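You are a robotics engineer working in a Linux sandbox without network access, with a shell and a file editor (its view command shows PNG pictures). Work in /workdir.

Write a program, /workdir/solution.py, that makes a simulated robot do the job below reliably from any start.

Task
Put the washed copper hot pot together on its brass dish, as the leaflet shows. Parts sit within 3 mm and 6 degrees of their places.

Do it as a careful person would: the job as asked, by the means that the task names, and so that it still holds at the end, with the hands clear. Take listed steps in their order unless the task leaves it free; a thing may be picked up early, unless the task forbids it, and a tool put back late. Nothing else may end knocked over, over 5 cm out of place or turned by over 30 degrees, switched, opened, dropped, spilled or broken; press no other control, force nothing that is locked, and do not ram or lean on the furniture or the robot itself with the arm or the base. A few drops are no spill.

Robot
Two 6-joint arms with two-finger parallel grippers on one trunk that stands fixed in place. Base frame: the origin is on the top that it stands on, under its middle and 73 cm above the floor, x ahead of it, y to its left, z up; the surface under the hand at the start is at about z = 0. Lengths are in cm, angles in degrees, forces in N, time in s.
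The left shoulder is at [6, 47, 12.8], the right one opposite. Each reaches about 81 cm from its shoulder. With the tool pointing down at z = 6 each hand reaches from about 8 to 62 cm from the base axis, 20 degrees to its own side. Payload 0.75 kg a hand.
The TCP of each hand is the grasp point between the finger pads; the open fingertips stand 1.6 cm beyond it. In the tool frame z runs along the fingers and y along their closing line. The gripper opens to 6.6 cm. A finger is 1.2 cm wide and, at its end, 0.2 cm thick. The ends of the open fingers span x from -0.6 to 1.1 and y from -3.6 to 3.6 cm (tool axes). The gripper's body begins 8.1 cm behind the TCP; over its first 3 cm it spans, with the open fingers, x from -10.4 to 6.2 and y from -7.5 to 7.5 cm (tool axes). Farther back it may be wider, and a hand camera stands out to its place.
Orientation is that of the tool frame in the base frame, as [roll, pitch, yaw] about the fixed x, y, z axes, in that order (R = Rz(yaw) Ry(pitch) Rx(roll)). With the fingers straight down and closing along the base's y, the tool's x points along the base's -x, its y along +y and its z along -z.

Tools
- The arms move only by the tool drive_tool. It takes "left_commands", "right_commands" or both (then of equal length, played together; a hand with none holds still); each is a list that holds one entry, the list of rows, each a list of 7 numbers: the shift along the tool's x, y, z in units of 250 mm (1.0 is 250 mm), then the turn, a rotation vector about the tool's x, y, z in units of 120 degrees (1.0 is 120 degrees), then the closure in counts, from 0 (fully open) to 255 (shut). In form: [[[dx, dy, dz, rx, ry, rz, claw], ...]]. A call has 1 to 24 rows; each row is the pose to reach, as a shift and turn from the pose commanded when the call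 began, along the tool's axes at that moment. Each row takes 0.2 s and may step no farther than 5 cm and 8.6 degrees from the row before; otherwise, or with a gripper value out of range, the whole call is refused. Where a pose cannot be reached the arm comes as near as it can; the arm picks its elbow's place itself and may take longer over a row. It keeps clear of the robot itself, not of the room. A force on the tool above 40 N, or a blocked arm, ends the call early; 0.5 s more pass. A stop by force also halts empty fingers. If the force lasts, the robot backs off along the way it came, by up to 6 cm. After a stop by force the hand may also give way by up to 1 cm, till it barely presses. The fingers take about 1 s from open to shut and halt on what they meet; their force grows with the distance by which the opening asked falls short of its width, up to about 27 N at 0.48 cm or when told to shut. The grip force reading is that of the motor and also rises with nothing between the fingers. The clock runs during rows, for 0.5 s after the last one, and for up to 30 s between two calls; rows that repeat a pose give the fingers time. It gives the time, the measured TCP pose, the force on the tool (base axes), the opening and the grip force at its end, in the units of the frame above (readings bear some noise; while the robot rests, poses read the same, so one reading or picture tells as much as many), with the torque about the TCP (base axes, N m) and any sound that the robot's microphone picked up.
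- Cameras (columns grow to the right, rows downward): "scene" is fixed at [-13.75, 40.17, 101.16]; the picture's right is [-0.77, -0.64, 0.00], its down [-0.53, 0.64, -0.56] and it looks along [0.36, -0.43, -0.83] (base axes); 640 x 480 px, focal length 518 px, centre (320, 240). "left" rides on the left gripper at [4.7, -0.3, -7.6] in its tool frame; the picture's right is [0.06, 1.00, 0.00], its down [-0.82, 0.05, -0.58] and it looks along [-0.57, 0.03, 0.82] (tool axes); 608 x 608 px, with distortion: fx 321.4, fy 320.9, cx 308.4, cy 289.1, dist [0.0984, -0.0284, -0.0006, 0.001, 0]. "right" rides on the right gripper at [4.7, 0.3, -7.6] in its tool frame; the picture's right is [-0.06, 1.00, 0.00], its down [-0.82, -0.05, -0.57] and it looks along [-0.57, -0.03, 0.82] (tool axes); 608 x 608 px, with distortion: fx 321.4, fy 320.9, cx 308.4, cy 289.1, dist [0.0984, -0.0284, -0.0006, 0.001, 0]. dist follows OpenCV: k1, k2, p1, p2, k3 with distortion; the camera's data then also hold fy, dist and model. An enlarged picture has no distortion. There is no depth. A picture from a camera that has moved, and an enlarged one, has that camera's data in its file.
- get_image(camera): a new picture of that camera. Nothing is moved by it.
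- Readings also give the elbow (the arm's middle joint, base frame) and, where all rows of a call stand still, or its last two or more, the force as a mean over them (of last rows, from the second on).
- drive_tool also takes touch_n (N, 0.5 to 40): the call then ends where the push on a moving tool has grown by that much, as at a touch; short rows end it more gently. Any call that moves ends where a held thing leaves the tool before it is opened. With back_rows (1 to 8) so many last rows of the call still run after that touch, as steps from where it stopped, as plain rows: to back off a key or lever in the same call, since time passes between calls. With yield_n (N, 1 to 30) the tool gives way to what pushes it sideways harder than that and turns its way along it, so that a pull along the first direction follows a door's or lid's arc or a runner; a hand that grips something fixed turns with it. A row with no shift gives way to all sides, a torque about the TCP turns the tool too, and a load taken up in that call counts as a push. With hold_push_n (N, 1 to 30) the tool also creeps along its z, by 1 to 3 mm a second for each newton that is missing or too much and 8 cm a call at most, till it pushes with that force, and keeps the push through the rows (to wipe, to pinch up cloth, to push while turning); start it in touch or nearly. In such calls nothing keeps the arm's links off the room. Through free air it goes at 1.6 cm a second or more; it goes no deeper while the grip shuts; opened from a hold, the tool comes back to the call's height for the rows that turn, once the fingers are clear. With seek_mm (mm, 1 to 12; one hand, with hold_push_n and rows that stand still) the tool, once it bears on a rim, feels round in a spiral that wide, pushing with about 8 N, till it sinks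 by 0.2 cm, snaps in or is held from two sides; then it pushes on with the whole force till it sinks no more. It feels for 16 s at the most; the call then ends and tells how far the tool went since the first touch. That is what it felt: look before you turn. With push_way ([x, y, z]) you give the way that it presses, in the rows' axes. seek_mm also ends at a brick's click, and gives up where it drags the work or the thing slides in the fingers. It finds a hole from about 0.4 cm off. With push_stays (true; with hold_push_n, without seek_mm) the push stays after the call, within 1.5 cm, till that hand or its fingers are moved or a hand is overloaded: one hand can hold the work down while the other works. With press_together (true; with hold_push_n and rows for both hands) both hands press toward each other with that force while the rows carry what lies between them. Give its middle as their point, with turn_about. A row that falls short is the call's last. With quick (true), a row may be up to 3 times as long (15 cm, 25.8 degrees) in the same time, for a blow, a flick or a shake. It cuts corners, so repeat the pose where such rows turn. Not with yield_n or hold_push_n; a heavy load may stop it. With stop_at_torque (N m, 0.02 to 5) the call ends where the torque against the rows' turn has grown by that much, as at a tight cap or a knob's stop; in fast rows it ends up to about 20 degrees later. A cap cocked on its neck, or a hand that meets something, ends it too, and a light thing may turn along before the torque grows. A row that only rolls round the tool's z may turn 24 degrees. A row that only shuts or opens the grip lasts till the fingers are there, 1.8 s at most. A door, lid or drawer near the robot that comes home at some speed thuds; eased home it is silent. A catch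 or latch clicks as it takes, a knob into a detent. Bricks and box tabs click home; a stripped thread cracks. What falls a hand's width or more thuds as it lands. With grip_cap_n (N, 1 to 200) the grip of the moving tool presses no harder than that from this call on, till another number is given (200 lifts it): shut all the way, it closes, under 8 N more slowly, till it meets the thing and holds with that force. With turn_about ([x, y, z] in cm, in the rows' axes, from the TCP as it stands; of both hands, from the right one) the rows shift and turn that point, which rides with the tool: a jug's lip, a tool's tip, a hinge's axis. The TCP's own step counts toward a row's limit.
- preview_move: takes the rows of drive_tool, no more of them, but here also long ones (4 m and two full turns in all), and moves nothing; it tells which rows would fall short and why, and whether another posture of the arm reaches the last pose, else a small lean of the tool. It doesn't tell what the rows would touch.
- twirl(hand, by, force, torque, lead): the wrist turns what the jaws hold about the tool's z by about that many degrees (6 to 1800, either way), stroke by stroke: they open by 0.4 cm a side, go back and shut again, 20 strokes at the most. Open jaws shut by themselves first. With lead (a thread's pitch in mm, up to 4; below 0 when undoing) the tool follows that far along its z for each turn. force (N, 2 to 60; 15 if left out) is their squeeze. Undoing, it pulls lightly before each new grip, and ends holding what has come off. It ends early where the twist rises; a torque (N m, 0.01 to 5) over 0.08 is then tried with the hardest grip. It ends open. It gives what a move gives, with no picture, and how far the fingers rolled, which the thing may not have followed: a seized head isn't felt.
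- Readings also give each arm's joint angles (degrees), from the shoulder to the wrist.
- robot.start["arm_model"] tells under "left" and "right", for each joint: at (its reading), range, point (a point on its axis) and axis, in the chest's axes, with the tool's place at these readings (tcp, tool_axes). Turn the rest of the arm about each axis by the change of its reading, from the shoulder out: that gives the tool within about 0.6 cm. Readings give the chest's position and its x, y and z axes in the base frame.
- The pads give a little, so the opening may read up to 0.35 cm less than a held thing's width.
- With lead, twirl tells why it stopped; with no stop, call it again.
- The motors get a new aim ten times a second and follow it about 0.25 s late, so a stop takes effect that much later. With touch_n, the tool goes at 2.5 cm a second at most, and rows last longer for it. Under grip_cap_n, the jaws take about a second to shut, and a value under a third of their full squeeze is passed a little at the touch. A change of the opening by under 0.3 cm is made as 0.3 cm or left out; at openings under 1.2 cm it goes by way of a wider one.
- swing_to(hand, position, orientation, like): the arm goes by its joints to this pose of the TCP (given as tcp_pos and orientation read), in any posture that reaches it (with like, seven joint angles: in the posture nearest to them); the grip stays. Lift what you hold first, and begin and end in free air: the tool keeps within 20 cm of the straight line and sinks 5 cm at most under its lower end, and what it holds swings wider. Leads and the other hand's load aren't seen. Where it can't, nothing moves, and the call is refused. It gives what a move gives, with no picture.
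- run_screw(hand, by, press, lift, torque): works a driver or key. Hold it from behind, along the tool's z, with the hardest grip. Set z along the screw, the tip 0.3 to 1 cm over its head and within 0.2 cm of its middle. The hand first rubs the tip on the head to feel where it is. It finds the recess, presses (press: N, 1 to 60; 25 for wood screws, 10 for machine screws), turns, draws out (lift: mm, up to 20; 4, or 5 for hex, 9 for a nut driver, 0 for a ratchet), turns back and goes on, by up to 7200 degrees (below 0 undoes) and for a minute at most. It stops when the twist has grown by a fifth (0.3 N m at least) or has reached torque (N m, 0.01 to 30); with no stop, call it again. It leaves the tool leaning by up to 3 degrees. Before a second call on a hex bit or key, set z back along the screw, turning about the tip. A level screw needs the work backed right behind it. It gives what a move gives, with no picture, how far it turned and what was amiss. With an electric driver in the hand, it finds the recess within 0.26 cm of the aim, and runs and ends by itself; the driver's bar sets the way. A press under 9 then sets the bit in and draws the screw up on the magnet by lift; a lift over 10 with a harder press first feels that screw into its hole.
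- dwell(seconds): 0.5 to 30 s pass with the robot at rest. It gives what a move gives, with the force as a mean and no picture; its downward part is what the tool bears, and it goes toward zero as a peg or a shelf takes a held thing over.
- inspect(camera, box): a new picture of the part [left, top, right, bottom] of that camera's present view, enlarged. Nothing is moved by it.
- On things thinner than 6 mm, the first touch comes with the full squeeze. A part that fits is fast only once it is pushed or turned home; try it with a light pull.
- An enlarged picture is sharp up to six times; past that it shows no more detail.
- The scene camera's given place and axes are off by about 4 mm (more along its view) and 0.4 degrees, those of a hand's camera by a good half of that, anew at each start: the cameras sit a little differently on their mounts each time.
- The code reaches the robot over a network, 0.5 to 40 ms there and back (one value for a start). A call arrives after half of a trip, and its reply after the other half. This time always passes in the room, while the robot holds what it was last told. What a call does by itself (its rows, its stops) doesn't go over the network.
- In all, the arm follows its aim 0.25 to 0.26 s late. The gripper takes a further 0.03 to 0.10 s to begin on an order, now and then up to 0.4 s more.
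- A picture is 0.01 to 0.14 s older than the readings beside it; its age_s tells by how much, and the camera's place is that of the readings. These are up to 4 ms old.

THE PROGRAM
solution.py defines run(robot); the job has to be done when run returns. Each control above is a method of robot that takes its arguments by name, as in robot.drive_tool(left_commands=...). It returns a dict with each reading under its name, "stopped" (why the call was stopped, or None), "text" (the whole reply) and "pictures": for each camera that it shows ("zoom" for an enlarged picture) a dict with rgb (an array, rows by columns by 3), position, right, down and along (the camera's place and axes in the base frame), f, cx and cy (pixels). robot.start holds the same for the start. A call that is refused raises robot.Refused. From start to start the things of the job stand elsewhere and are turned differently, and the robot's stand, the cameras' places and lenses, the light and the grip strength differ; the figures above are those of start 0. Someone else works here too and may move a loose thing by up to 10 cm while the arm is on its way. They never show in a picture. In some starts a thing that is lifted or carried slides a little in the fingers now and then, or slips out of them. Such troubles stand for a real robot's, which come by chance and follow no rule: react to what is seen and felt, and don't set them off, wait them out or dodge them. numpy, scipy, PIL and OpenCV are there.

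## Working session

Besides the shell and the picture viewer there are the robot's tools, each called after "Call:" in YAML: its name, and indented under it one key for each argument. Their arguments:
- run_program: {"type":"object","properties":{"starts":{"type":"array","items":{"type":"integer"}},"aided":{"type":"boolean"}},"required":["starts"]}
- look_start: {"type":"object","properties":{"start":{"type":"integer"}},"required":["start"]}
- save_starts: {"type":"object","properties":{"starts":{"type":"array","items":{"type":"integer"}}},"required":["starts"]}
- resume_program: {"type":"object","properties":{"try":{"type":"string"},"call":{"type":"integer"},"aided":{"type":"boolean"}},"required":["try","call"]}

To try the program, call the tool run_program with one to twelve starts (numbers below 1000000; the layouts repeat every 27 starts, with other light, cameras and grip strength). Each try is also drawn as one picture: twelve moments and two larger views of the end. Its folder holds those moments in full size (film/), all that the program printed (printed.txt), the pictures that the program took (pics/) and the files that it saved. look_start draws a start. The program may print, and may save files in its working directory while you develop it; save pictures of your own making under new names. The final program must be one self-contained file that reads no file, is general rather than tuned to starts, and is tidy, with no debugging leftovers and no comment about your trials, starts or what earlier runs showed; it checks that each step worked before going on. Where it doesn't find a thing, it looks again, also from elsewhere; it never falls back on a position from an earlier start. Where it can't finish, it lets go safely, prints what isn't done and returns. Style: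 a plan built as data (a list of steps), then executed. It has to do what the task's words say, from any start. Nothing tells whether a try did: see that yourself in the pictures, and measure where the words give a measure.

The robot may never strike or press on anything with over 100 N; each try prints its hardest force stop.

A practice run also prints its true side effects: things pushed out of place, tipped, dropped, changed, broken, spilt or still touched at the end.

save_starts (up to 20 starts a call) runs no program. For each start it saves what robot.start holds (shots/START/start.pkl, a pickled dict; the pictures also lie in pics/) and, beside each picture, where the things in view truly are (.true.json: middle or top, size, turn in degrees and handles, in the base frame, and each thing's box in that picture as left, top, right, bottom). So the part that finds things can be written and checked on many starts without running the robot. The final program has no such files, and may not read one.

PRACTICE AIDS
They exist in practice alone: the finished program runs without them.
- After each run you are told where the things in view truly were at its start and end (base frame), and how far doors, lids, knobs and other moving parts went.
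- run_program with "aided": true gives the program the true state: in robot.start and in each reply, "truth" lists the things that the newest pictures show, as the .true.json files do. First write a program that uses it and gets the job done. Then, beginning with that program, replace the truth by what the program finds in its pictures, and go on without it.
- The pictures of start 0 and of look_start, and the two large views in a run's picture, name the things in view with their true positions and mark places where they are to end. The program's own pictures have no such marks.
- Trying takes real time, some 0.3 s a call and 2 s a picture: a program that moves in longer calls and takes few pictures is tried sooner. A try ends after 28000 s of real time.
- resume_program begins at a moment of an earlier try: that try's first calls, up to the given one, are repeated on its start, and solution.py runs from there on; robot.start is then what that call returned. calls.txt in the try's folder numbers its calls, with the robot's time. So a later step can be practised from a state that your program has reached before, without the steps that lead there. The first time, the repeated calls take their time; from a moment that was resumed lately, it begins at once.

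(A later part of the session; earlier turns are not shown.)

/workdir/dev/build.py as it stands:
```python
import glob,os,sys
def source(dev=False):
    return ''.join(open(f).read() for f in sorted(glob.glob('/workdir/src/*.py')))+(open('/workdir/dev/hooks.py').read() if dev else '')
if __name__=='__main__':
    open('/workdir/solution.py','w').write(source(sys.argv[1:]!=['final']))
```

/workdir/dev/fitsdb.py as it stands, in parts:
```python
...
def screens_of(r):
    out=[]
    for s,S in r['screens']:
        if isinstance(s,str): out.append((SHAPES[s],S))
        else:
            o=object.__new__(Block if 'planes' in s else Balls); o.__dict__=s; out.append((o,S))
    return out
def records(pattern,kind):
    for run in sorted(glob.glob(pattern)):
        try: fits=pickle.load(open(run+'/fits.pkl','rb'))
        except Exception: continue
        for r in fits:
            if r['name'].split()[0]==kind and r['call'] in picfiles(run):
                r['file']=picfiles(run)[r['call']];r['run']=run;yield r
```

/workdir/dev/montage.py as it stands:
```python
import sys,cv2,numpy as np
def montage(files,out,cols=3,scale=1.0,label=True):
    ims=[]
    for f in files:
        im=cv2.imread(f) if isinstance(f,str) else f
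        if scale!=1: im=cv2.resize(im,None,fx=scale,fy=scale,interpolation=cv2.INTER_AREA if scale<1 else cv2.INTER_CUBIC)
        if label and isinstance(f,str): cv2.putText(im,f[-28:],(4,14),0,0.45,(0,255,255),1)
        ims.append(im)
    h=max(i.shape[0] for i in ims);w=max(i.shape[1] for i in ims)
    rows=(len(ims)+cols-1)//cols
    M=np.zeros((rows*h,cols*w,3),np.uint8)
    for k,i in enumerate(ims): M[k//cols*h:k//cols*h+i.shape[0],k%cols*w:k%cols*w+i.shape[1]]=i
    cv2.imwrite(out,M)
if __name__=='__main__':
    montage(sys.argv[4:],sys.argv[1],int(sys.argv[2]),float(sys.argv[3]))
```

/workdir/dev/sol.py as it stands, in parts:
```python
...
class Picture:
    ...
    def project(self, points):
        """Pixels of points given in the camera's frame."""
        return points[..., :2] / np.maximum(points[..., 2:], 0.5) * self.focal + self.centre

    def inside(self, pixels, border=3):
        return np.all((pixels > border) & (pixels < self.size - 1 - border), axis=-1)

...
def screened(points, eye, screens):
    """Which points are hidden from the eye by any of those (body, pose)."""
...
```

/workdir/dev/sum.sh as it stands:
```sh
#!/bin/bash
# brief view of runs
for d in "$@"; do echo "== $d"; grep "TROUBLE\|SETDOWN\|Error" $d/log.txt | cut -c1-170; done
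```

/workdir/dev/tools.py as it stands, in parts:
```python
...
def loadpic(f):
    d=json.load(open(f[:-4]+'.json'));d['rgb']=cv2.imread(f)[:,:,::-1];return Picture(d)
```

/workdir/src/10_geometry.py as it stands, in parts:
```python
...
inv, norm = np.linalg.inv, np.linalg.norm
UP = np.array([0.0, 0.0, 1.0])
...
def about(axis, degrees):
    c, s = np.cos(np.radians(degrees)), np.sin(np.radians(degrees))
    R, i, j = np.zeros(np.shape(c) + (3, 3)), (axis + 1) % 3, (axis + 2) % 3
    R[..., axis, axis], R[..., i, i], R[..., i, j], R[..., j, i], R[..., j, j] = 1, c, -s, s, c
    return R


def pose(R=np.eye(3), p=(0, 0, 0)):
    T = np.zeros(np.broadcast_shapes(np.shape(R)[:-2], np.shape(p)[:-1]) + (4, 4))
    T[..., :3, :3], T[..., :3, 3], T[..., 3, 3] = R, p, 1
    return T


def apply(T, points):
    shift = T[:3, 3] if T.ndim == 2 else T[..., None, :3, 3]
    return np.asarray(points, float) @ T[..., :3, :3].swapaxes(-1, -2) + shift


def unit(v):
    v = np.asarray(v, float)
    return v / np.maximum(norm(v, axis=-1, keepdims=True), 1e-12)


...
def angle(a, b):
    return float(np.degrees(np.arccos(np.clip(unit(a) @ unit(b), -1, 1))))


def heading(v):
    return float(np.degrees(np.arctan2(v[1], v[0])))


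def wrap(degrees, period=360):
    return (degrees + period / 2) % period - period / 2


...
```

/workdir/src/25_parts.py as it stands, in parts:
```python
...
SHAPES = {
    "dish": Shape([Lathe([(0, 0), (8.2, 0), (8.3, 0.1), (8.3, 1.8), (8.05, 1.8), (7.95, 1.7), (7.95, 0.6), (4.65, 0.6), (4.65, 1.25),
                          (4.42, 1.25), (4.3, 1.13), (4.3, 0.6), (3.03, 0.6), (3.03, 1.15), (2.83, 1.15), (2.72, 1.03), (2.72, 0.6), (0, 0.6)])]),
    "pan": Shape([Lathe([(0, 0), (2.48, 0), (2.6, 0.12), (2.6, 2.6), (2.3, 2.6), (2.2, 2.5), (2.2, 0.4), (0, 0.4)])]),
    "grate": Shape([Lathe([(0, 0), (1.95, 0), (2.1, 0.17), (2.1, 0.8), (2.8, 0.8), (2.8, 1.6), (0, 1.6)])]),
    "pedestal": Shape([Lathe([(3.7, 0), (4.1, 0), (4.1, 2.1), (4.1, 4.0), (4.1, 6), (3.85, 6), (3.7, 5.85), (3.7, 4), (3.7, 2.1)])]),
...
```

```bash
cd /workdir; bash dev/sum.sh runs/023*; cat dev/hooks.py
```

```text
== runs/023_start204
[62] TROUBLE in glide the right arm was stopped on its way
== runs/023_start208
[64] TROUBLE in pick the grate is not where it was
[302] TROUBLE in place the lid 1 did not go down into its seat
[303] SETDOWN [42.4  32.83  0.8 ]
[378] TROUBLE in place the lid 1 cannot be brought to its seat in this grip
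[379] SETDOWN [46.4   8.83  0.8 ]
[446] TROUBLE in place the lid 1 cannot be brought to its seat in this grip
[447] SETDOWN [45.1  9.   0.8]
[476] TROUBLE in place the lid 1 left the fingers
[547] TROUBLE in glide the lid 2 left the fingers
== runs/023_start210
== runs/023_start211
== runs/023_start212
[300] TROUBLE in pick the pipe is not where it was
== runs/023_start213
== runs/023_start214
[219] TROUBLE in place the lid 1 does not sit right
[309] TROUBLE in place the lid 1 did not go down into its seat
[312] SETDOWN [20.77  1.5   0.8 ]
[312] TROUBLE in route no clear way for the right arm
[315] SETDOWN [20.77  1.5   0.8 ]
[377] TROUBLE in place the lid 1 does not sit right
[451] TROUBLE in route no clear way for the right arm
[454] SETDOWN [ 40.77 -25.5    0.8 ]
[454] TROUBLE in route no clear way for the right arm
[457] SETDOWN [ 40.27 -29.29   0.8 ]
[457] TROUBLE in route no clear way for the right arm
[460] SETDOWN [ 38.6  -27.67   0.8 ]
== runs/023_start215
[236] TROUBLE in place the lid 1 cannot be brought to its seat in this grip
[237] SETDOWN [27.6   3.67  0.8 ]
[330] TROUBLE in place the lid 1 did not go down into its seat
[331] SETDOWN [ 45.93 -30.71   0.8 ]
[402] SETDOWN [20.77  1.5   0.8 ]
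[519] TROUBLE in place the lid 2 did not go down into its seat
[520] SETDOWN [23.81  3.17  0.8 ]
[520] TROUBLE in route no clear way for the right arm
[521] SETDOWN [22.6   3.67  0.8 ]
[521] TROUBLE in route no clear way for the right arm
[522] SETDOWN [ 42.4  -27.17   0.8 ]
== runs/023_start216
[39] TROUBLE in watch the pan was not seen over its seat
[40] SETDOWN [ 29.56 -12.     0.8 ]
== runs/023_start217
[159] TROUBLE in pick the pot is turned otherwise than it seemed
[268] TROUBLE in glide a pose was out of the left arm's reach
[277] TROUBLE in glide a pose was out of the left arm's reach
[286] TROUBLE in glide a pose was out of the left arm's reach
[296] TROUBLE in glide a pose was out of the left arm's reach
[306] TROUBLE in glide a pose was out of the left arm's reach
[316] TROUBLE in glide a pose was out of the left arm's reach


# ================================================================ DEV HOOKS
import time as _time, pickle as _pickle, traceback as _tb
np.set_printoptions(precision=2, suppress=True, linewidth=200)
class _D: pass
D = _D()
def L(*a):
    print(f'[{D.calls}]', *a, file=D.log, flush=True)
def _key(n): return n.split()[-1]
_H = dict(dish=1.8, pan=2.6, grate=1.6, pedestal=6, pot=10, lid=3, pipe=6.6, damper=3.2)
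def _truthpose(t):
    n = _key(t['name']); R = about(2, t['yaw']); c = np.array(t['centre'])
    if t['tilt']: R = about(1, -t['tilt']) @ R
    return pose(R, c - R @ [0, 4.4 if n == 'lid' else 0, _H[n] / 2])
class _Robot:
    def __init__(s, r): s.r = r; s.start = r.start; s.Refused = r.Refused
    def __getattr__(s, n):
        def call(**k):
            D.calls += 1; r = getattr(s.r, n)(**k); D.clock = r.get('clock', D.clock); D.force = [r.get(a + '_wrist_force') for a in ('left', 'right')]
            if r.get('truth'): D.truth = r['truth']
            extra = [l for l in r['text'].split('\n') if l and 'joints allow' not in l and not l.startswith(('left_', 'right_', 'chest', 'clock', 'stops so far', 'stopped in'))]
            extra = [l for l in extra if 'stops so far' not in l]
            if n == 'drive_tool' and (r['stopped'] or extra): L('TEXT', (r['stopped'] or '')[:90], extra[:1])
            if n != 'drive_tool': D.pics += 1; D.last = list(r['pictures'].values())[0]
            return r
        return call
def _wrap(cls, name, before=None, after=None):
    f = getattr(cls, name)
    def g(*a, **k):
        if before: before(*a, **k)
        try: r = f(*a, **k)
        except Trouble as e:
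            if not getattr(e, 'told', 0): L('TROUBLE in', name, e); e.told = 1
            raise
        if after: after(r, *a, **k)
        return r
    setattr(cls, name, g)
def _flush():
    if D.pic is not None:
        cv2.imwrite(f'v/{D.piccall:04d}_{D.tag}_{D.pic.arm.side[0] if D.pic.arm else "s"}.jpg', D.im, [1, 80])
    D.pic = None
def _canvas(picture):
    if D.pic is not picture:
        _flush(); D.pic, D.piccall, D.tag, D.row = picture, D.calls, D.phase, 0
        D.im = (255 * (picture.rgb[:, :, ::-1] / 255.) ** .6).astype(np.uint8).copy()
_measure = Sight.measure
def _m(self, picture, frame, shape, blur, screens, need=.3, scales=(1, .4, 0), learn=True):
    cam = picture.eye.T @ picture.offset; T0 = frame.T; prior = self.belief.doubt(frame, picture.eye) + blur
    f = _measure(self, picture, frame, shape, blur, screens, need, scales, learn)
    name = getattr(frame, 'name', 'fingers'); st = step_between(T0, f.T); good = f.good(need)
    if not learn and picture.arm: D.alt.append(f'{f.support:.2f}'); return f
    alt, D.alt = D.alt, []
    if f.count < 12: return f
    _canvas(picture)
    if picture.arm and good: D.fits.append(dict(call=D.calls, name=name, phase=D.phase, view=inv(cam) @ f.T, cam=cam, T=f.T, support=f.support, count=f.count, share=f.share, screens=[(next((k for k, v in SHAPES.items() if v is s), None) or s.__dict__, S) for s, S in screens]))
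    px, n, m, _ = outline(picture, cam, shape, f.T, screens)
    if len(px):
        s, e = picture.peaks(px, n, 4); w = pull(s, e, m, np.zeros(6), 1.)[0]
        for p, k in zip(px, w): cv2.circle(D.im, tuple(np.rint(p * 8).astype(int)), 7, ((0, 255, 0) if good else (255, 255, 0)) if k > .3 else (255, 0, 255), -1, cv2.LINE_AA, 3)
    D.row += 1; cv2.putText(D.im, f'{name} {f.support:.2f}', (4, 14 + 16 * D.row), 0, .5, (0, 255, 255), 1)
    L('   fit', picture.arm.side[0] if picture.arm else 's', name, 'OK ' if good else 'BAD', f'{f.support:.2f}/{f.count}/{f.share:.1f} step', st[:3], np.degrees(st[3:]).round(1), f'chi {np.sqrt(st @ inv(prior) @ st):.1f} sd {np.sqrt(np.trace(prior[:3, :3]) / 3):.2f}', *alt)
    return f
Sight.measure = _m
def _phase(p): D.phase = p.replace(' ', '')
def _rel(job, step):
    th = job.things[step.part]; m = inv(job.seat(step)) @ th.T; sd = np.sqrt(np.diag(th.belief.doubt(th, job.things[step.on])))
    return f'rel {m[:3, 3]} tilt {angle(m[:3, 2], UP):.1f} yaw {heading(m[:3, 0]):.1f} sd {sd[:3]} misfit {np.array(job.misfit(step))}'
_wrap(Job, 'pick', lambda s, arm, th, g: (_phase('pick' + th.name), L('PICK', th.name, arm.side, 'lean', round(float(np.degrees(np.arcsin(g[2, 0])))), th.T[:3, 3], 'tilt', round(angle(th.T[:3, 2], UP)), 'q', arm.solve(th.T @ g).round(), 't', D.clock)))
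_wrap(Job, 'place', lambda s, arm, st, *a: (_phase('place' + st.part), L('PLACE', st.part, arm.side)))
_wrap(Job, 'set_down', lambda s, arm, g: (_phase('down' + arm.held.name), L('SETDOWN', g[:3, 3])))
_wrap(Job, 'watch', None, lambda r, s, arms, step: L('  watch', r, _rel(s, step)))
_wrap(Job, 'release', lambda s, arm, base: L('  release'))
_wrap(Planner, 'route', None, lambda r, s, arm, goal: L('  route', arm.side, len(r), 'to', goal[:3, 3], 'zmax', r[:, 2, 3].max().round(1), 'q', arm.solve(goal).round()))
_wrap(Arm, 'grip', None, lambda r, s, o: L('  grip', o, '->', s.opening))
def _c0(s, *a, **k): D.c0 = D.calls
_wrap(Arm, 'settle', _c0, lambda r, s, goal, point=(0, 0, 0), within=.1: L('  settle', D.calls - D.c0, 'calls, off', apply(s.tool.T, point) - apply(goal, point), f'{np.degrees(norm(step_between(goal, s.tool.T)[3:])):.1f}', 'sag', s.sag))
_wrap(Arm, 'glide', None, lambda r, s, goal, pace: pace != .25 and L('  glide off', (s.tool.T - goal)[:3, 3], 'lag-sag', s.aim - s.joints.read - s.sag))
_wrap(Job, 'survey', lambda s: (_phase('survey'), L('SURVEY')))
_wrap(Job, 'recover', lambda s: (_phase('recover'), L('RECOVER')))
_wrap(Job, 'overlook', lambda s, arm, spot, *a: L(' overlook', arm.side, spot, 'lost', [t.name for t in s.planner.lost()]))
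_wrap(Job, 'assemble')
_wrap(Sight, 'adopt', None, lambda r, s, pic, th, T: L(' ADOPT', th.name, pic.arm.side if pic.arm else 'scene', th.middle, 'tilt', round(angle(th.T[:3, 2], UP))))
_wrap(Sight, 'matches', None, lambda r, s, pic, kind, floor, fallen, *a: r and max(q for q, _ in r) > .35 and L('   match', kind, floor, fallen, [(round(float(q), 2), (pic.eye.T @ T)[:3, 3].round().tolist()) for q, T in r if q > .35]))
_hy = handle_yaw
def handle_yaw(*a):
    y = _hy(*a)
    if y: L('   handle yaw', y)
    return y
_run = run
def run(robot):
    import os; os.makedirs('v', exist_ok=True)
    D.log, D.calls, D.pics, D.pic, D.phase, D.truth, D.clock = open('log.txt', 'w'), 0, 0, None, 'start', [], 0
    D.fits = []; D.alt = []; t0 = _time.time(); c0 = _time.process_time()
    try: _run(_Robot(robot))
    except Exception: L(_tb.format_exc()); print(_tb.format_exc()[-200:])
    finally: _flush(); _pickle.dump(D.fits, open('fits.pkl', 'wb'))
    print(f'calls {D.calls} pics {D.pics} wall {_time.time() - t0:.0f} cpu {_time.process_time() - c0:.0f} clock {D.clock}')
```

```bash
cd /workdir; awk -F'[][]' '$2>=250 && $2<=290' runs/023_start217/log.txt | grep -v "   fit" | cut -c1-220; echo ......;  awk -F'[][]' '$2>=310 && $2<=345' runs/023_start217/log.txt | grep -v "   fit" | cut -c1-220
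```

```text
[251]   watch None rel [ 0.03 -0.07  0.04] tilt 0.3 yaw 0.2 sd [0.04 0.04 0.03] misfit [0.09 0.09]
[251]   release
[252]   grip 3.4 -> 3.38
[254]   grip 6.6 -> 6.59
[256]   watch None rel [ 0.02 -0.08 -0.07] tilt 0.2 yaw 0.4 sd [0.04 0.04 0.03] misfit [0.1 0.1]
[256] SURVEY
[256]   route left 27 to [27.   46.99 25.8 ] zmax 25.8 q [  1. -16.  99.  -3.  98.   0.]
[258]   route right 29 to [ 27.   -47.01  25.8 ] zmax 25.8 q [ -1. -16.  99.   2.  98.   2.]
[264] PICK lid 2 left lean -30 [25.16 39.44  0.65] tilt 2 q [ -56.    0.  136.   22.   66. -141.] t 515.4
[264]   route left 20 to [18.57 32.9  12.88] zmax 25.0 q [ -66.   -4.  120.   16.   89. -141.]
[265]   grip 6.6 -> 6.59
[268] TEXT  ["left hand out of reach, approached as far as the arm can: row 1 (row 1: the arm would meet the robot's body; short by 0.6 cm and 3.0 degrees)"]
[268] TROUBLE in glide a pose was out of the left arm's reach
[268] RECOVER
[268]   grip 6.59 -> 6.59
[269]   grip 6.6 -> 6.59
[269]   grip 6.59 -> 6.59
[269]   grip 6.6 -> 6.59
[269] SURVEY
[269]   route left 20 to [27.   46.99 25.8 ] zmax 25.8 q [  2. -17.  99.  -3.  98.   1.]
[274] PICK lid 2 left lean -30 [25.27 39.46  0.64] tilt 1 q [ -57.    0.  137.   23.   65. -143.] t 533.5
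[274]   route left 20 to [18.35 32.92 12.76] zmax 25.1 q [ -67.   -5.  120.   16.   88. -143.]
[275]   grip 6.6 -> 6.59
[277] TEXT  ["left hand out of reach, approached as far as the arm can: row 12 (row 12: the arm would meet the robot's body; short by 0.7 cm and 2.0 degrees)"]
[277] TROUBLE in glide a pose was out of the left arm's reach
[277] RECOVER
[277]   grip 6.59 -> 6.59
[278]   grip 6.6 -> 6.59
[278]   grip 6.59 -> 6.59
[278]   grip 6.6 -> 6.59
[278] SURVEY
[278]   route left 20 to [27.   46.99 25.8 ] zmax 25.8 q [  2. -17.  99.  -3.  98.   1.]
[283] PICK lid 2 left lean -30 [25.33 39.47  0.63] tilt 0 q [ -57.    0.  137.   23.   65. -144.] t 549.1
[283]   route left 20 to [18.31 32.92 12.72] zmax 25.0 q [ -68.   -5.  120.   17.   88. -144.]
[284]   grip 6.6 -> 6.59
[286] TEXT  ["left hand out of reach, approached as far as the arm can: row 12 (row 12: the arm would meet the robot's body; short by 0.7 cm and 1.0 degrees)"]
[286] TROUBLE in glide a pose was out of the left arm's reach
[286] RECOVER
[286]   grip 6.59 -> 6.59
[287]   grip 6.6 -> 6.59
[287]   grip 6.59 -> 6.59
[287]   grip 6.6 -> 6.59
[287] SURVEY
[287]   route left 20 to [27.   46.99 25.8 ] zmax 25.8 q [  2. -17.  99.  -3.  98.   1.]
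......
[312] PICK lid 2 left lean 20 [25.33 39.39  0.6 ] tilt 0 q [-50.  -5. 139.  17.  59.  46.] t 599.5
[312]   route left 28 to [20.58 38.96 12.48] zmax 25.2 q [-48. -18. 129.  15.  81.  56.]
[314]   grip 6.6 -> 6.59
[316] TEXT  ["left hand out of reach, approached as far as the arm can: row 10 (row 10: the arm would meet the robot's body; short by 0.3 cm and 2.0 degrees)"]
[316] TROUBLE in glide a pose was out of the left arm's reach
[316] RECOVER
[316]   grip 6.59 -> 6.59
[317]   grip 6.6 -> 6.59
[317]   grip 6.59 -> 6.59
[317]   grip 6.6 -> 6.59
[317] SURVEY
[317]   route left 28 to [27.   46.99 25.8 ] zmax 25.8 q [  2. -17.  99.  -3.  98.   1.]
[323] PICK lid 2 left lean -30 [25.27 39.3   0.54] tilt 0 q [ -53.    4.  133.   19.   68. -152.] t 618.9
[323]   route left 24 to [19.77 32.22 12.58] zmax 25.2 q [ -61.    1.  115.   13.   90. -152.]
[325]   grip 6.6 -> 6.59
[327]   settle 1 calls, off [ 0.14 -0.15 -0.05] 0.5 sag [ 0.06 -0.87  0.23 -0.06  0.08  0.23]
[329]   grip 3.4 -> 3.38
[330]   settle 1 calls, off [0.01 0.01 0.03] 0.1 sag [ 0.04 -0.82  0.22 -0.06  0.08  0.21]
[331]   glide off [ 0.01 -0.04  0.04] lag-sag [ 0.11 -0.03  0.12  0.02 -0.13  0.25]
[331]   settle 0 calls, off [ 0.01 -0.04  0.04] 0.2 sag [ 0.04 -0.82  0.22 -0.06  0.08  0.21]
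[332]   grip 0 -> 1.69
[334]   settle 1 calls, off [-0.03  0.04 -0.05] 0.1 sag [ 0.03 -0.75  0.05 -0.16  0.23  0.23]
[334] PLACE lid 2 left
[334]   route left 79 to [40.47  3.08 21.27] zmax 23.2 q [-47.  32.  58. -16.  64.  27.]
[338]   route right 21 to [31.17 -7.17 22.42] zmax 26.3 q [57.  9. 90.  2. 42. -1.]
[339]   grip 6.6 -> 6.59
[341]   watch None rel [-0.22  1.88  6.02] tilt 0.4 yaw -1.3 sd [0.06 0.05 0.04] misfit [1.95 6.08]
[343]   settle 2 calls, off [ 0.12 -0.07 -0.2 ] 0.2 sag [-0.02 -1.62 -0.12 -0.28 -0.19 -0.1 ]
```

```bash
cd /workdir; awk -F'[][]' '$2>=185 && $2<=315' runs/023_start214/log.txt | grep -v "   fit\|settle" | cut -c1-200
```

```text
[186]   grip 0 -> 1.68
[188] PLACE lid 1 left
[188]   route left 43 to [28.   -6.93 21.24] zmax 21.2 q [-68.  37.  51.   1.  63.   0.]
[190]   route right 27 to [ 33.03 -19.82  22.07] zmax 26.1 q [ 26.   5.  95.  42.  70. -86.]
[192]   grip 6.6 -> 6.57
[193]    handle yaw -2
[194]   watch None rel [-0.35  1.58  6.31] tilt 1.7 yaw 2.6 sd [0.06 0.07 0.05] misfit [1.74 6.57]
[203]    handle yaw -3
[204]   watch None rel [0.06 0.18 1.25] tilt 0.1 yaw 2.6 sd [0.04 0.04 0.04] misfit [0.3  1.27]
[209]   watch None rel [-0.05 -0.04  1.35] tilt 0.1 yaw -0.0 sd [0.04 0.04 0.04] misfit [0.07 1.36]
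[210]   glide off [0.03 0.03 0.33] lag-sag [-0.04  0.22  0.21 -0.02 -0.31  0.1 ]
[212]    handle yaw -10
[212]   watch None rel [0.02 0.05 0.07] tilt 0.2 yaw 9.6 sd [0.03 0.04 0.04] misfit [0.48 0.09]
[212]   release
[213]   grip 3.4 -> 3.39
[215]   grip 6.6 -> 6.57
[217]   watch None rel [ 0.01  0.03 -0.04] tilt 0.3 yaw 9.8 sd [0.03 0.04 0.03] misfit [0.47 0.1 ]
[219]   watch None rel [ 0.02  0.05 -0.04] tilt 0.5 yaw 10.2 sd [0.03 0.04 0.03] misfit [0.5  0.11]
[219] TROUBLE in place the lid 1 does not sit right
[219] RECOVER
[220]   grip 6.57 -> 6.57
[222]   grip 6.6 -> 6.57
[223]   grip 6.57 -> 6.57
[224]   grip 6.6 -> 6.57
[224] SURVEY
[224]   route left 28 to [27.   47.02 25.81] zmax 25.8 q [ -0. -16.  99.   1.  99.   1.]
[226]   route right 27 to [ 27.   -46.98  25.81] zmax 25.8 q [ -2. -16.  99.   3.  98.  -2.]
[232] PICK lid 1 right lean 0 [ 32.16 -12.31  11.64] tilt 1 q [ 58.  31.  66.   2.  83. -64.] t 435.6
[232]   route right 30 to [29.31 -7.87 23.51] zmax 26.4 q [ 58.  32.  49.   2. 100. -64.]
[234]   grip 6.6 -> 6.57
[239]   grip 3.4 -> 3.36
[240]   glide off [ 0.03 -0.08  0.14] lag-sag [ 0.1   0.4  -0.37 -0.03  0.3   0.32]
[241]   grip 0 -> 1.68
[243] PLACE lid 1 right
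[243]   route right 5 to [29.58 -6.1  21.08] zmax 21.1 q [ 59.  34.  49.   2.  96. -53.]
[244]   route left 31 to [38.7   4.63 21.75] zmax 26.2 q [-34.  35.  65. -59.  75.  97.]
[246]   grip 6.6 -> 6.57
[248]   watch None rel [-0.38  1.62  6.77] tilt 0.6 yaw -1.6 sd [0.05 0.06 0.04] misfit [1.74 6.86]
[254]   watch None rel [-0.01 -0.14  1.25] tilt 3.0 yaw 0.2 sd [0.04 0.04 0.04] misfit [0.15 1.69]
[258]   watch None rel [ 0.02 -0.05  1.41] tilt 1.8 yaw -0.4 sd [0.04 0.04 0.04] misfit [0.07 1.67]
[261]   watch None rel [-0.06  0.14  1.42] tilt 0.6 yaw -0.3 sd [0.04 0.04 0.04] misfit [0.16 1.51]
[262]   glide off [-0.06  0.15  0.77] lag-sag [-0.15  0.81  0.21 -0.05  0.11 -0.21]
[263]   glide off [-0.06  0.23  1.16] lag-sag [-0.19  1.14  0.46 -0.08  0.03 -0.3 ]
[264]   glide off [-0.08  0.25  1.62] lag-sag [-0.19  1.69  0.48 -0.16  0.07 -0.11]
[266]   watch None rel [0.22 0.05 1.11] tilt 8.5 yaw 1.5 sd [0.04 0.04 0.04] misfit [0.29 2.38]
[267]   glide off [ 0.01  0.01 -0.03] lag-sag [ 0.01  0.07 -0.2  -0.02  0.22  0.13]
[269]   watch None rel [-0.03 -0.01  1.48] tilt 2.5 yaw 0.1 sd [0.04 0.04 0.04] misfit [0.04 1.85]
[272]   watch None rel [-0.09  0.04  1.36] tilt 0.7 yaw -0.3 sd [0.04 0.04 0.03] misfit [0.11 1.46]
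[273]   glide off [0.07 0.19 0.74] lag-sag [-0.03  0.7   0.29 -0.14  0.27  0.03]
[274]   glide off [0.04 0.18 1.18] lag-sag [ 0.03  1.23  0.27 -0.35  0.24 -0.06]
[276]   watch None rel [ 0.19 -0.07  1.32] tilt 9.6 yaw 2.4 sd [0.05 0.04 0.04] misfit [0.32 2.74]
[277]   glide off [0.17 0.03 0.14] lag-sag [ 0.06  0.04  0.19  0.16  0.13 -0.2 ]
[282]   watch None rel [-0.17  0.02  1.56] tilt 2.0 yaw 0.3 sd [0.04 0.05 0.03] misfit [0.19 1.86]
[285]   watch None rel [-0.3   0.02  1.17] tilt 1.4 yaw -0.4 sd [0.04 0.05 0.03] misfit [0.32 1.38]
[286]   glide off [0.14 0.   0.62] lag-sag [ 0.09  0.61  0.26  0.08 -0.02 -0.45]
[287]   glide off [0.07 0.   0.96] lag-sag [ 0.1   1.16  0.02 -0.18  0.17 -0.37]
[288]   glide off [0.12 0.15 1.48] lag-sag [ 0.11  1.5   0.41 -0.39  0.03 -0.47]
[290]   watch None rel [-0.17  0.02  0.79] tilt 5.8 yaw -1.1 sd [0.05 0.06 0.04] misfit [0.22 1.66]
[291]   glide off [-0.12 -0.06 -0.09] lag-sag [-0.07  0.15 -0.35  0.03  0.13 -0.3 ]
[295]   watch None rel [-0.18  0.17  1.27] tilt 0.4 yaw -0.6 sd [0.05 0.05 0.03] misfit [0.27 1.33]
[296]   glide off [-0.14  0.25  0.89] lag-sag [-0.2   0.9   0.15 -0.61  0.1   0.3 ]
[297]   glide off [-0.12  0.3   1.33] lag-sag [-0.2   1.23  0.48 -0.54 -0.16 -0.26]
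[299]   watch None rel [-0.18  0.45  0.72] tilt 0.9 yaw -1.9 sd [0.05 0.06 0.03] misfit [0.57 0.86]
[300]   glide off [-0.04 -0.07 -0.14] lag-sag [-0.02  0.01 -0.19  0.16  0.05 -0.2 ]
[303]   watch None rel [-0.11  0.01  1.25] tilt 0.3 yaw -0.7 sd [0.04 0.05 0.03] misfit [0.14 1.3 ]
[304]   glide off [-0.08  0.27  1.12] lag-sag [-0.24  0.98  0.54 -0.26 -0.14 -0.46]
[305]   glide off [-0.12  0.56  1.39] lag-sag [-0.52  1.02  0.89 -0.39  0.   -0.53]
[306]   glide off [-0.1   0.58  1.87] lag-sag [-0.41  1.57  0.85 -0.84  0.   -0.25]
[308]   watch None rel [-0.01  0.7   0.8 ] tilt 1.2 yaw -3.2 sd [0.05 0.05 0.04] misfit [0.84 0.97]
[309]   glide off [-0.04 -0.06  0.06] lag-sag [ 0.05  0.25 -0.28 -0.19  0.12  0.74]
[309] TROUBLE in place the lid 1 did not go down into its seat
[309] RECOVER
[310]   grip 6.57 -> 6.57
[311]   grip 6.6 -> 6.57
[312] SETDOWN [20.77  1.5   0.8 ]
[312] TROUBLE in route no clear way for the right arm
[312] RECOVER
[313]   grip 6.57 -> 6.57
[314]   grip 6.6 -> 6.57
[315] SETDOWN [20.77  1.5   0.8 ]
[315]   route right 76 to [24.55  3.94  6.83] zmax 21.6 q [ 81.  39.  80. -47.  46.  86.]
```

```bash
cd /workdir; awk -F'[][]' '$2>=191 && $2<=219' runs/023_start214/log.txt | grep "pot\|handle\|watch" | cut -c1-200; ls runs/023_start214/v | sed -n 1,200p | tr '\n' ' ' | cut -c1-3000; cat runs/023_start214/printed.txt | tail -30
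```

```text
[193]    fit r pot OK  0.69/440/0.9 step [-0.09 -0.18  0.08] [ 0.5  0.7 -1.5] chi 1.9 sd 0.23
[193]    handle yaw -2
[194]    fit l pot OK  0.60/111/0.2 step [-0.08  0.14  0.15] [0.3 0.1 0. ] chi 1.5 sd 0.18
[194]   watch None rel [-0.35  1.58  6.31] tilt 1.7 yaw 2.6 sd [0.06 0.07 0.05] misfit [1.74 6.57]
[203]    fit r pot OK  0.65/370/0.7 step [ 0.03 -0.01 -0.03] [ 0.2  0.1 -0.2] chi 1.0 sd 0.07
[203]    handle yaw -3
[204]    fit l pot OK  0.56/110/0.2 step [-0.06  0.22 -0.09] [-0.1 -0.1  0.4] chi 2.2 sd 0.11
[204]   watch None rel [0.06 0.18 1.25] tilt 0.1 yaw 2.6 sd [0.04 0.04 0.04] misfit [0.3  1.27]
[208]    fit r pot OK  0.69/369/0.7 step [-0.01 -0.05  0.  ] [ 0.3  0.1 -0.1] chi 1.0 sd 0.06
[209]    fit l pot OK  0.59/118/0.2 step [-0.03  0.16  0.01] [-0.2 -0.  -0. ] chi 1.9 sd 0.09
[209]   watch None rel [-0.05 -0.04  1.35] tilt 0.1 yaw -0.0 sd [0.04 0.04 0.04] misfit [0.07 1.36]
[211]    fit r pot OK  0.67/340/0.7 step [ 0.02 -0.06  0.01] [ 0.3  0.  -0.2] chi 1.3 sd 0.06
[212]    fit l pot OK  0.63/48/0.1 step [ 0.03  0.06 -0.03] [-0.2 -0.1  0.2] chi 1.1 sd 0.08
[212]    handle yaw -10
[212]   watch None rel [0.02 0.05 0.07] tilt 0.2 yaw 9.6 sd [0.03 0.04 0.04] misfit [0.48 0.09]
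[216]    fit r pot OK  0.59/351/0.7 step [-0.   -0.04  0.01] [ 0.3  0.  -0.2] chi 0.9 sd 0.06
[217]    fit l pot OK  0.53/187/0.4 step [-0.03  0.09  0.06] [-0.4  0.1 -0.2] chi 1.5 sd 0.12
[217]   watch None rel [ 0.01  0.03 -0.04] tilt 0.3 yaw 9.8 sd [0.03 0.04 0.03] misfit [0.47 0.1 ]
[218]    fit r pot OK  0.59/351/0.7 step [-0.   -0.04  0.02] [ 0.3 -0.  -0.1] chi 1.0 sd 0.06
[219]    fit l pot OK  0.52/186/0.4 step [0.   0.05 0.01] [-0.4  0.1 -0.7] chi 1.5 sd 0.05
[219]   watch None rel [ 0.02  0.05 -0.04] tilt 0.5 yaw 10.2 sd [0.03 0.04 0.03] misfit [0.5  0.11]
0000_start_l.jpg 0000_start_r.jpg 0006_survey_s.jpg 0009_survey_l.jpg 0013_survey_r.jpg 0015_pickpan_r.jpg 0018_pickpan_r.jpg 0026_placepan_l.jpg 0027_placepan_r.jpg 0033_placepan_l.jpg 0034_placepan_r.jpg 0038_placepan_l.jpg 0039_placepan_r.jpg 0044_placepan_l.jpg 0045_placepan_r.jpg 0049_placepan_l.jpg 0050_placepan_r.jpg 0053_placepan_l.jpg 0054_placepan_r.jpg 0061_survey_s.jpg 0063_pickgrate_r.jpg 0066_pickgrate_r.jpg 0076_placegrate_l.jpg 0077_placegrate_r.jpg 0082_placegrate_l.jpg 0083_placegrate_r.jpg 0085_placegrate_l.jpg 0086_placegrate_r.jpg 0089_placegrate_l.jpg 0090_placegrate_r.jpg 0098_survey_s.jpg 0101_pickpedestal_r.jpg 0104_pickpedestal_r.jpg 0117_placepedestal_l.jpg 0118_placepedestal_r.jpg 0125_placepedestal_l.jpg 0126_placepedestal_r.jpg 0128_placepedestal_l.jpg 0129_placepedestal_r.jpg 0133_placepedestal_l.jpg 0134_placepedestal_r.jpg 0142_survey_s.jpg 0144_pickpot_r.jpg 0147_pickpot_r.jpg 0155_placepot_l.jpg 0156_placepot_r.jpg 0161_placepot_l.jpg 0162_placepot_r.jpg 0165_placepot_l.jpg 0166_placepot_r.jpg 0169_placepot_l.jpg 0170_placepot_r.jpg 0177_survey_s.jpg 0179_picklid1_l.jpg 0181_picklid1_l.jpg 0193_placelid1_r.jpg 0194_placelid1_l.jpg 0203_placelid1_r.jpg 0204_placelid1_l.jpg 0208_placelid1_r.jpg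 0209_placelid1_l.jpg 0211_placelid1_r.jpg 0212_placelid1_l.jpg 0216_placelid1_r.jpg 0217_placelid1_l.jpg 0218_placelid1_r.jpg 0219_placelid1_l.jpg 0232_survey_s.jpg 0235_picklid1_r.jpg 0238_picklid1_r.jpg 0247_placelid1_l.jpg 0248_placelid1_r.jpg 0253_placelid1_l.jpg 0254_placelid1_r.jpg 0257_placelid1_l.jpg 0258_placelid1_r.jpg 0260_placelid1_l.jpg 0261_placelid1_r.jpg 0265_placelid1_l.jpg 0266_placelid1_r.jpg 0268_placelid1_l.jpg 0269_placelid1_r.jpg 0271_placelid1_l.jpg 0272_placelid1_r.jpg 0275_placelid1_l.jpg 0276_placelid1_r.jpg 0281_placelid1_l.jpg 0282_placelid1_r.jpg 0284_placelid1_l.jpg 0285_placelid1_r.jpg 0289_placelid1_l.jpg 0290_placelid1_r.jpg 0294_placelid1_l.jpg 0295_placelid1_r.jpg 0298_placelid1_l.jpg 0299_placelid1_r.jpg 0302_placelid1_l.jpg 0303_placelid1_r.jpg 0307_placelid1_l.jpg 0308_placelid1_r.jpg 0320_downlid1_r.jpg 0333_survey_s.jpg 0336_picklid1_l.jpg 0339_picklid1_l.jpg 0349_placelid1_r.jpg 0350_placelid1_l.jpg 0361_placelid1_r.jpg 0362_placelid1_l.jpg 0366_placelid1_r.jpg 0367_placelid1_l.jpg 0369_placelid1_r.jpg 0370_placelid1_l.jpg 0374_placelid1_r.jpg 0375_placelid1_l.jpg 0376_placelid1_r.jpg 0377_placelid1_l.jpg 0390_survey_s.jpg 0392_picklid1_r.jpg 0394_picklid1_r.jpg 0404_placelid1_l.jpg 0405_placelid1_r.jpg 0410_placelid1_l.jpg 0411_placelid1_r.jpg 0414_placelid1_l.jpg 0415_placelid1_r.jpg 0418_placelid1_l.jpg 0419_placelid1_r.jpg 0421_placelid1_l.jpg 0422_placelid1_r.jpg 0424_placelid1_l.jpg 0425_placelid1_r.jpg 0429_placelid1_l.jpg 0430_placelid1_r.jpg 0438_survey_s.jpg 0441_picklid2_r.jpg 0445_picklid2_r.jpg 0464_downlid2_r.jpg 0475_survey_s.jpg 0477_picklid2_r.jpg 0480_picklid2_r.jpg 0489_placelid2_l.jpg 0490_placelid2_r.jpg 0494_placelid2_l.jpg 0495_placelid2_r.jpg 0497_placelid2_l
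Setback: the lid 1 does not sit right.
Setback: the lid 1 did not go down into its seat.
Setback: no clear way for the right arm.
Setback: the lid 1 does not sit right.
Setback: no clear way for the right arm.
Setback: no clear way for the right arm.
Setback: no clear way for the right arm.
The hot pot stands assembled on its dish.
calls 589 pics 204 wall 842 cpu 79 clock 1122.5
```

```bash
cd /workdir; d=runs/023_start214/v; python3 dev/montage.py /tmp/m.jpg 3 0.8 $d/0211_placelid1_r.jpg $d/0212_placelid1_l.jpg $d/0217_placelid1_l.jpg $d/0265_placelid1_l.jpg $d/0266_placelid1_r.jpg $d/0375_placelid1_l.jpg; python3 -c "
import cv2; cv2.imwrite('/tmp/m.png', cv2.imread('/tmp/m.jpg'))"; grep -n "handle yaw" runs/023_start214/log.txt | tr '\n' ' '
```

```text
18:[6]    handle yaw 3 51:[9]    handle yaw -5 371:[193]    handle yaw -2 380:[203]    handle yaw -3 397:[212]    handle yaw -10 657:[349]    handle yaw 10 682:[370]    handle yaw -10 746:[404]    handle yaw 9 
```

View /tmp/m.png

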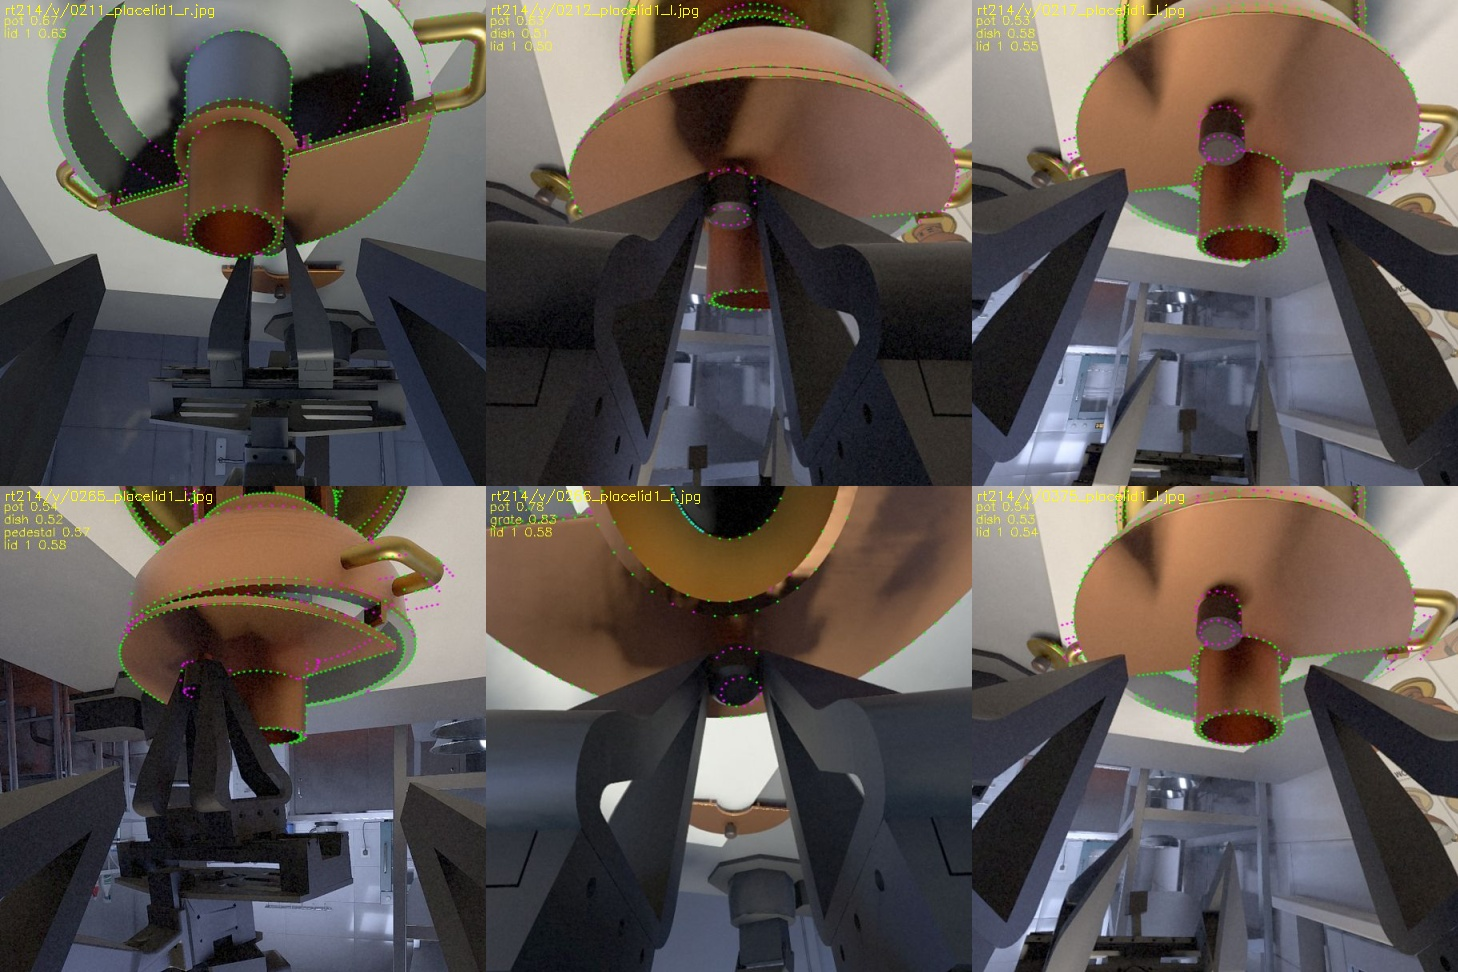

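```bash
cd /workdir; cat dev/fitsdb.py; ls runs/023_start214; ls runs/023_start214/pics | head -5; ls runs | awk -F_ '{print $1}' | uniq -c; du -sh runs; df -h /workdir | tail -1; cat dev/seats.py; cat dev/ed.py
```

```text
from tools import *
import re,functools
@functools.lru_cache(None)
def picfiles(run):
    calls=[int(l.split()[0]) for l in open(run+'/calls.txt') if 'inspect' in l or 'get_image' in l]
    fs=sorted((f for f in glob.glob(run+'/pics/*.png') if not f.split('/')[-1].startswith('000_')),key=lambda f:int(f.split('/')[-1].split('_')[0]))
    return dict(zip(calls,fs))
def screens_of(r):
    out=[]
    for s,S in r['screens']:
        if isinstance(s,str): out.append((SHAPES[s],S))
        else:
            o=object.__new__(Block if 'planes' in s else Balls); o.__dict__=s; out.append((o,S))
    return out
def records(pattern,kind):
    for run in sorted(glob.glob(pattern)):
        try: fits=pickle.load(open(run+'/fits.pkl','rb'))
        except Exception: continue
        for r in fits:
            if r['name'].split()[0]==kind and r['call'] in picfiles(run):
                r['file']=picfiles(run)[r['call']];r['run']=run;yield r
calls.txt
film
film.png
fits.pkl
log.txt
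pics
printed.txt
solution.py
v
000_left.json
000_left.png
000_right.json
000_right.png
000_scene.json
      1 003
      1 004
      6 005
      1 006
      1 007
      1 008
      1 009
      4 010
      1 011
      1 012
     12 013
      1 014
      2 015
      1 016
      4 017
      4 018
      1 019
      1 020
      8 021
      1 022
     10 023
2.7G	runs
/dev/vda        252G  4.2G   77G   6% /
import sys,re,glob,collections,numpy as np
np.set_printoptions(precision=2,suppress=True,linewidth=200)
S=collections.defaultdict(lambda:collections.defaultdict(list))
for run in sorted(sum((glob.glob(p) for p in sys.argv[1:]),[])):
    part=None;prev=None;state=None;pend=None
    for l in open(run+'/log.txt'):
        m=re.search(r'PLACE (\w+)',l)
        if m: part=m.group(1);state='air';prev=None;pend=None
        elif 'PICK' in l or 'RECOVER' in l: part=None
        elif part and 'glide off' in l and state in('air','down'): state='down' if pend is None else 'air';pend=None
        elif part and 'settle' in l: state='air'
        elif part and 'release' in l:
            state='free'
            if pend is not None: S[part]['aligned_ok'].append(pend[0]);S[part]['down_ok'].append(pend[1]);pend=None
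        elif part and 'watch' in l:
            m=re.search(r'rel \[(.*?)\] tilt (\S+) yaw (\S+)',l);v=[float(x) for x in m.group(1).split()]+[float(m.group(2)),float(m.group(3)) if part=='lid' else 0]
            if state=='free': S[part]['free'].append(v)
            elif state=='down': pend=(prev,v);S[part]['tries'].append(prev+v)
            else: prev=v
for p,d in S.items():
    print(p,'tries',len(d['tries']),'ok',len(d['down_ok']))
    for k in('aligned_ok','down_ok','free'): print('  ',k,np.mean(d[k],0),'sd',np.std(d[k],0))
    bad=[t for t in d['tries'] if t[5:] not in d['down_ok']]
    for t in bad[:14]: print('     miss',np.array(t[:5]),np.array(t[5:]))
def sub(p, old, new, count=1):
    p='/workdir/'+p;s=open(p).read(); assert old in s, (p, old); open(p,'w').write(s.replace(old,new) if count==0 else s.replace(old,new,count))
def between(p, a, b, new):
    p='/workdir/'+p;s=open(p).read(); i=s.index(a); j=s.index(b,i) if b else len(s); open(p,'w').write(s[:i]+new+s[j:])
```

```bash
cd /workdir; cat dev/tools.py; head -c 1500 runs/023_start214/calls.txt; echo; tail -5 runs/023_start214/calls.txt | cut -c1-600; ls shots | head -40 | tr '\n' ' '
```

```text
import sys,pickle,json,glob,time; sys.path.insert(0,'/workdir/dev')
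import build; open('/workdir/dev/sol.py','w').write(build.source())
from sol import *
from montage import montage
np.set_printoptions(precision=2,suppress=True,linewidth=170)
def key(n): return n.split()[-1]
def truthpose(t):
    n=key(t['name']);R=about(2,t['yaw']);c=np.array(t['centre'])
    if t['tilt']: R=about(1,-t['tilt'])@R
    return pose(R,c-R@[0,4.4 if n=='lid' else 0,dict(dish=1.8,pan=2.6,grate=1.6,pedestal=6,pot=10,lid=3,pipe=6.6,damper=3.2)[n]/2])
def draw(pic,items,scale=1,img=None,gain=True):
    im=pic.rgb[:,:,::-1].copy() if img is None else img
    if gain: im=(255*(im/255.)**.65).astype(np.uint8)
    im=cv2.resize(im,None,fx=scale,fy=scale,interpolation=cv2.INTER_CUBIC)
    for it in items:
        cam,shape,T=it[:3];sc=it[3] if len(it)>3 else ()
        px,n,m,_=outline(pic,cam,shape,T,sc)
        if not len(px): continue
        st,ex=pic.peaks(px,n,4);w=pull(st,ex,m,np.zeros(6),1.)[0]
        for p,k in zip(px,w): cv2.circle(im,tuple(np.rint(((p+.5)*scale-.5)*8).astype(int)),8,(0,255,0) if k>.3 else (255,0,255),-1,cv2.LINE_AA,3)
    return im
def loadpic(f):
    d=json.load(open(f[:-4]+'.json'));d['rgb']=cv2.imread(f)[:,:,::-1];return Picture(d)
1 2.0 s drive_tool
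2 4.0 s drive_tool
3 4.0 s inspect
4 4.0 s inspect
5 4.0 s inspect
6 4.0 s inspect
7 18.5 s drive_tool
8 21.6 s drive_tool
9 21.6 s get_image
10 24.9 s drive_tool
11 27.8 s drive_tool
12 31.5 s drive_tool
13 31.5 s get_image
14 34.7 s drive_tool
15 34.7 s get_image
16 38.9 s drive_tool
17 41.2 s drive_tool
18 41.2 s get_image
19 45.2 s drive_tool
20 46.6 s drive_tool
21 48.3 s drive_tool
22 50.8 s drive_tool
23 54.3 s drive_tool
24 57.7 s drive_tool
25 60.9 s drive_tool
26 60.9 s inspect
27 61.1 s get_image
28 63.5 s drive_tool
29 65.8 s drive_tool
30 68.3 s drive_tool
31 70.8 s drive_tool
32 73.2 s drive_tool
33 73.2 s inspect
34 73.4 s get_image
35 77.2 s drive_tool
36 80.7 s drive_tool
37 84.6 s drive_tool
38 84.6 s inspect
39 84.8 s get_image
40 89.2 s drive_tool
41 91.5 s drive_tool
42 93.8 s drive_tool
43 96.2 s drive_tool
44 96.2 s inspect
45 96.3 s get_image
46 100.0 s drive_tool
47 103.3 s drive_tool
48 107.0 s drive_tool
49 107.0 s inspect
50 107.1 s get_image
51 108.1 s drive_tool
52 109.8 s drive_tool
53 109.8 s inspect
54 110.0 s get_image
55 113.7 s drive_tool
56 117.0 s drive_tool
57 121.5 s drive_tool
58 121.5 s inspect
59 121.5 s inspect
60 121.5 s inspect
61 121.5 s inspect
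62 129.3 s drive_tool
63 129.3 s get_image
64 133.6 s drive_tool
65 135.9 s drive_tool
66 135.9 s get_image
67 138.6 s drive_tool
68 142.2 s drive_tool
69 144.4 s drive_tool
70 145.8 s drive_tool
71 147.6 s drive_tool
72 149.8 s drive_tool
73 154.9 s drive_tool
74 158.4
585 1111.8 s inspect
586 1112.1 s inspect
587 1115.4 s drive_tool
588 1118.3 s drive_tool
589 1122.5 s drive_tool
0 1 10 11 12 13 14 15 16 17 18 19 2 20 21 22 23 24 25 26 3 4 5 6 7 8 9 
```

```bash
cd /workdir/dev; cat > hy2.py <<'E'
from fitsdb import *
def curves(picture, camera, shape, T, screens):
    yaws, eye, along = np.arange(-90, 90), camera[:3, 3], np.linspace(0.15, 1, 7)[:, None]
    turned = T @ pose(about(2, yaws))
    points = apply(turned, np.vstack([a + along * (b - a) for a, b, _ in shape.rods]))
    ends = apply(turned, np.repeat([a for a, _, _ in shape.rods], len(along), axis=0))
    across = 0.65 * unit(np.cross(points - ends, eye - points))
    pixels = picture.project(apply(inv(camera), [points, points + across, points - across]))
    seen = picture.inside(pixels).all(axis=0)
    seen[seen] = ~screened(points[seen], eye, screens + [(shape, T)])
    on, left, right = ((yellow > 0.25) & (yellow > 1.5 * red) for red, yellow, _ in map(picture.tints, pixels))
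    return seen, seen&on&~left&~right
out=[]
for run in sorted(glob.glob('../runs/02[13]*')+glob.glob('../runs/01[78]*')):
    if not glob.glob(run+'/fits.pkl'): continue
    lids=[r for r in records(run,'lid') if r['phase'] in('placepipe','placedamper') and r['share']>.3]
    if len(lids)<2: continue
    h=np.array([heading(r['T'][:3,0]) for r in lids]);ref=h[0]+np.median(wrap(h-h[0],180))
    for r in records(run,'pot'):
        if not r['phase'].startswith('placelid'): continue
        pic=loadpic(r['file']);seen,hit=curves(pic,r['cam'],SHAPES['pot'],r['T'],screens_of(r))
        out.append(dict(run=run,call=r['call'],file=r['file'],err0=wrap(heading(r['T'][:3,0])-ref,180),seen=seen,hit=hit,steep=angle(r['T'][:3,3]-r['cam'][:3,3],-UP)))
pickle.dump(out,open('/tmp/hy.pkl','wb'));print(len(out))
E
export OMP_NUM_THREADS=1; timeout 550 python3 hy2.py
```

```text
584
```

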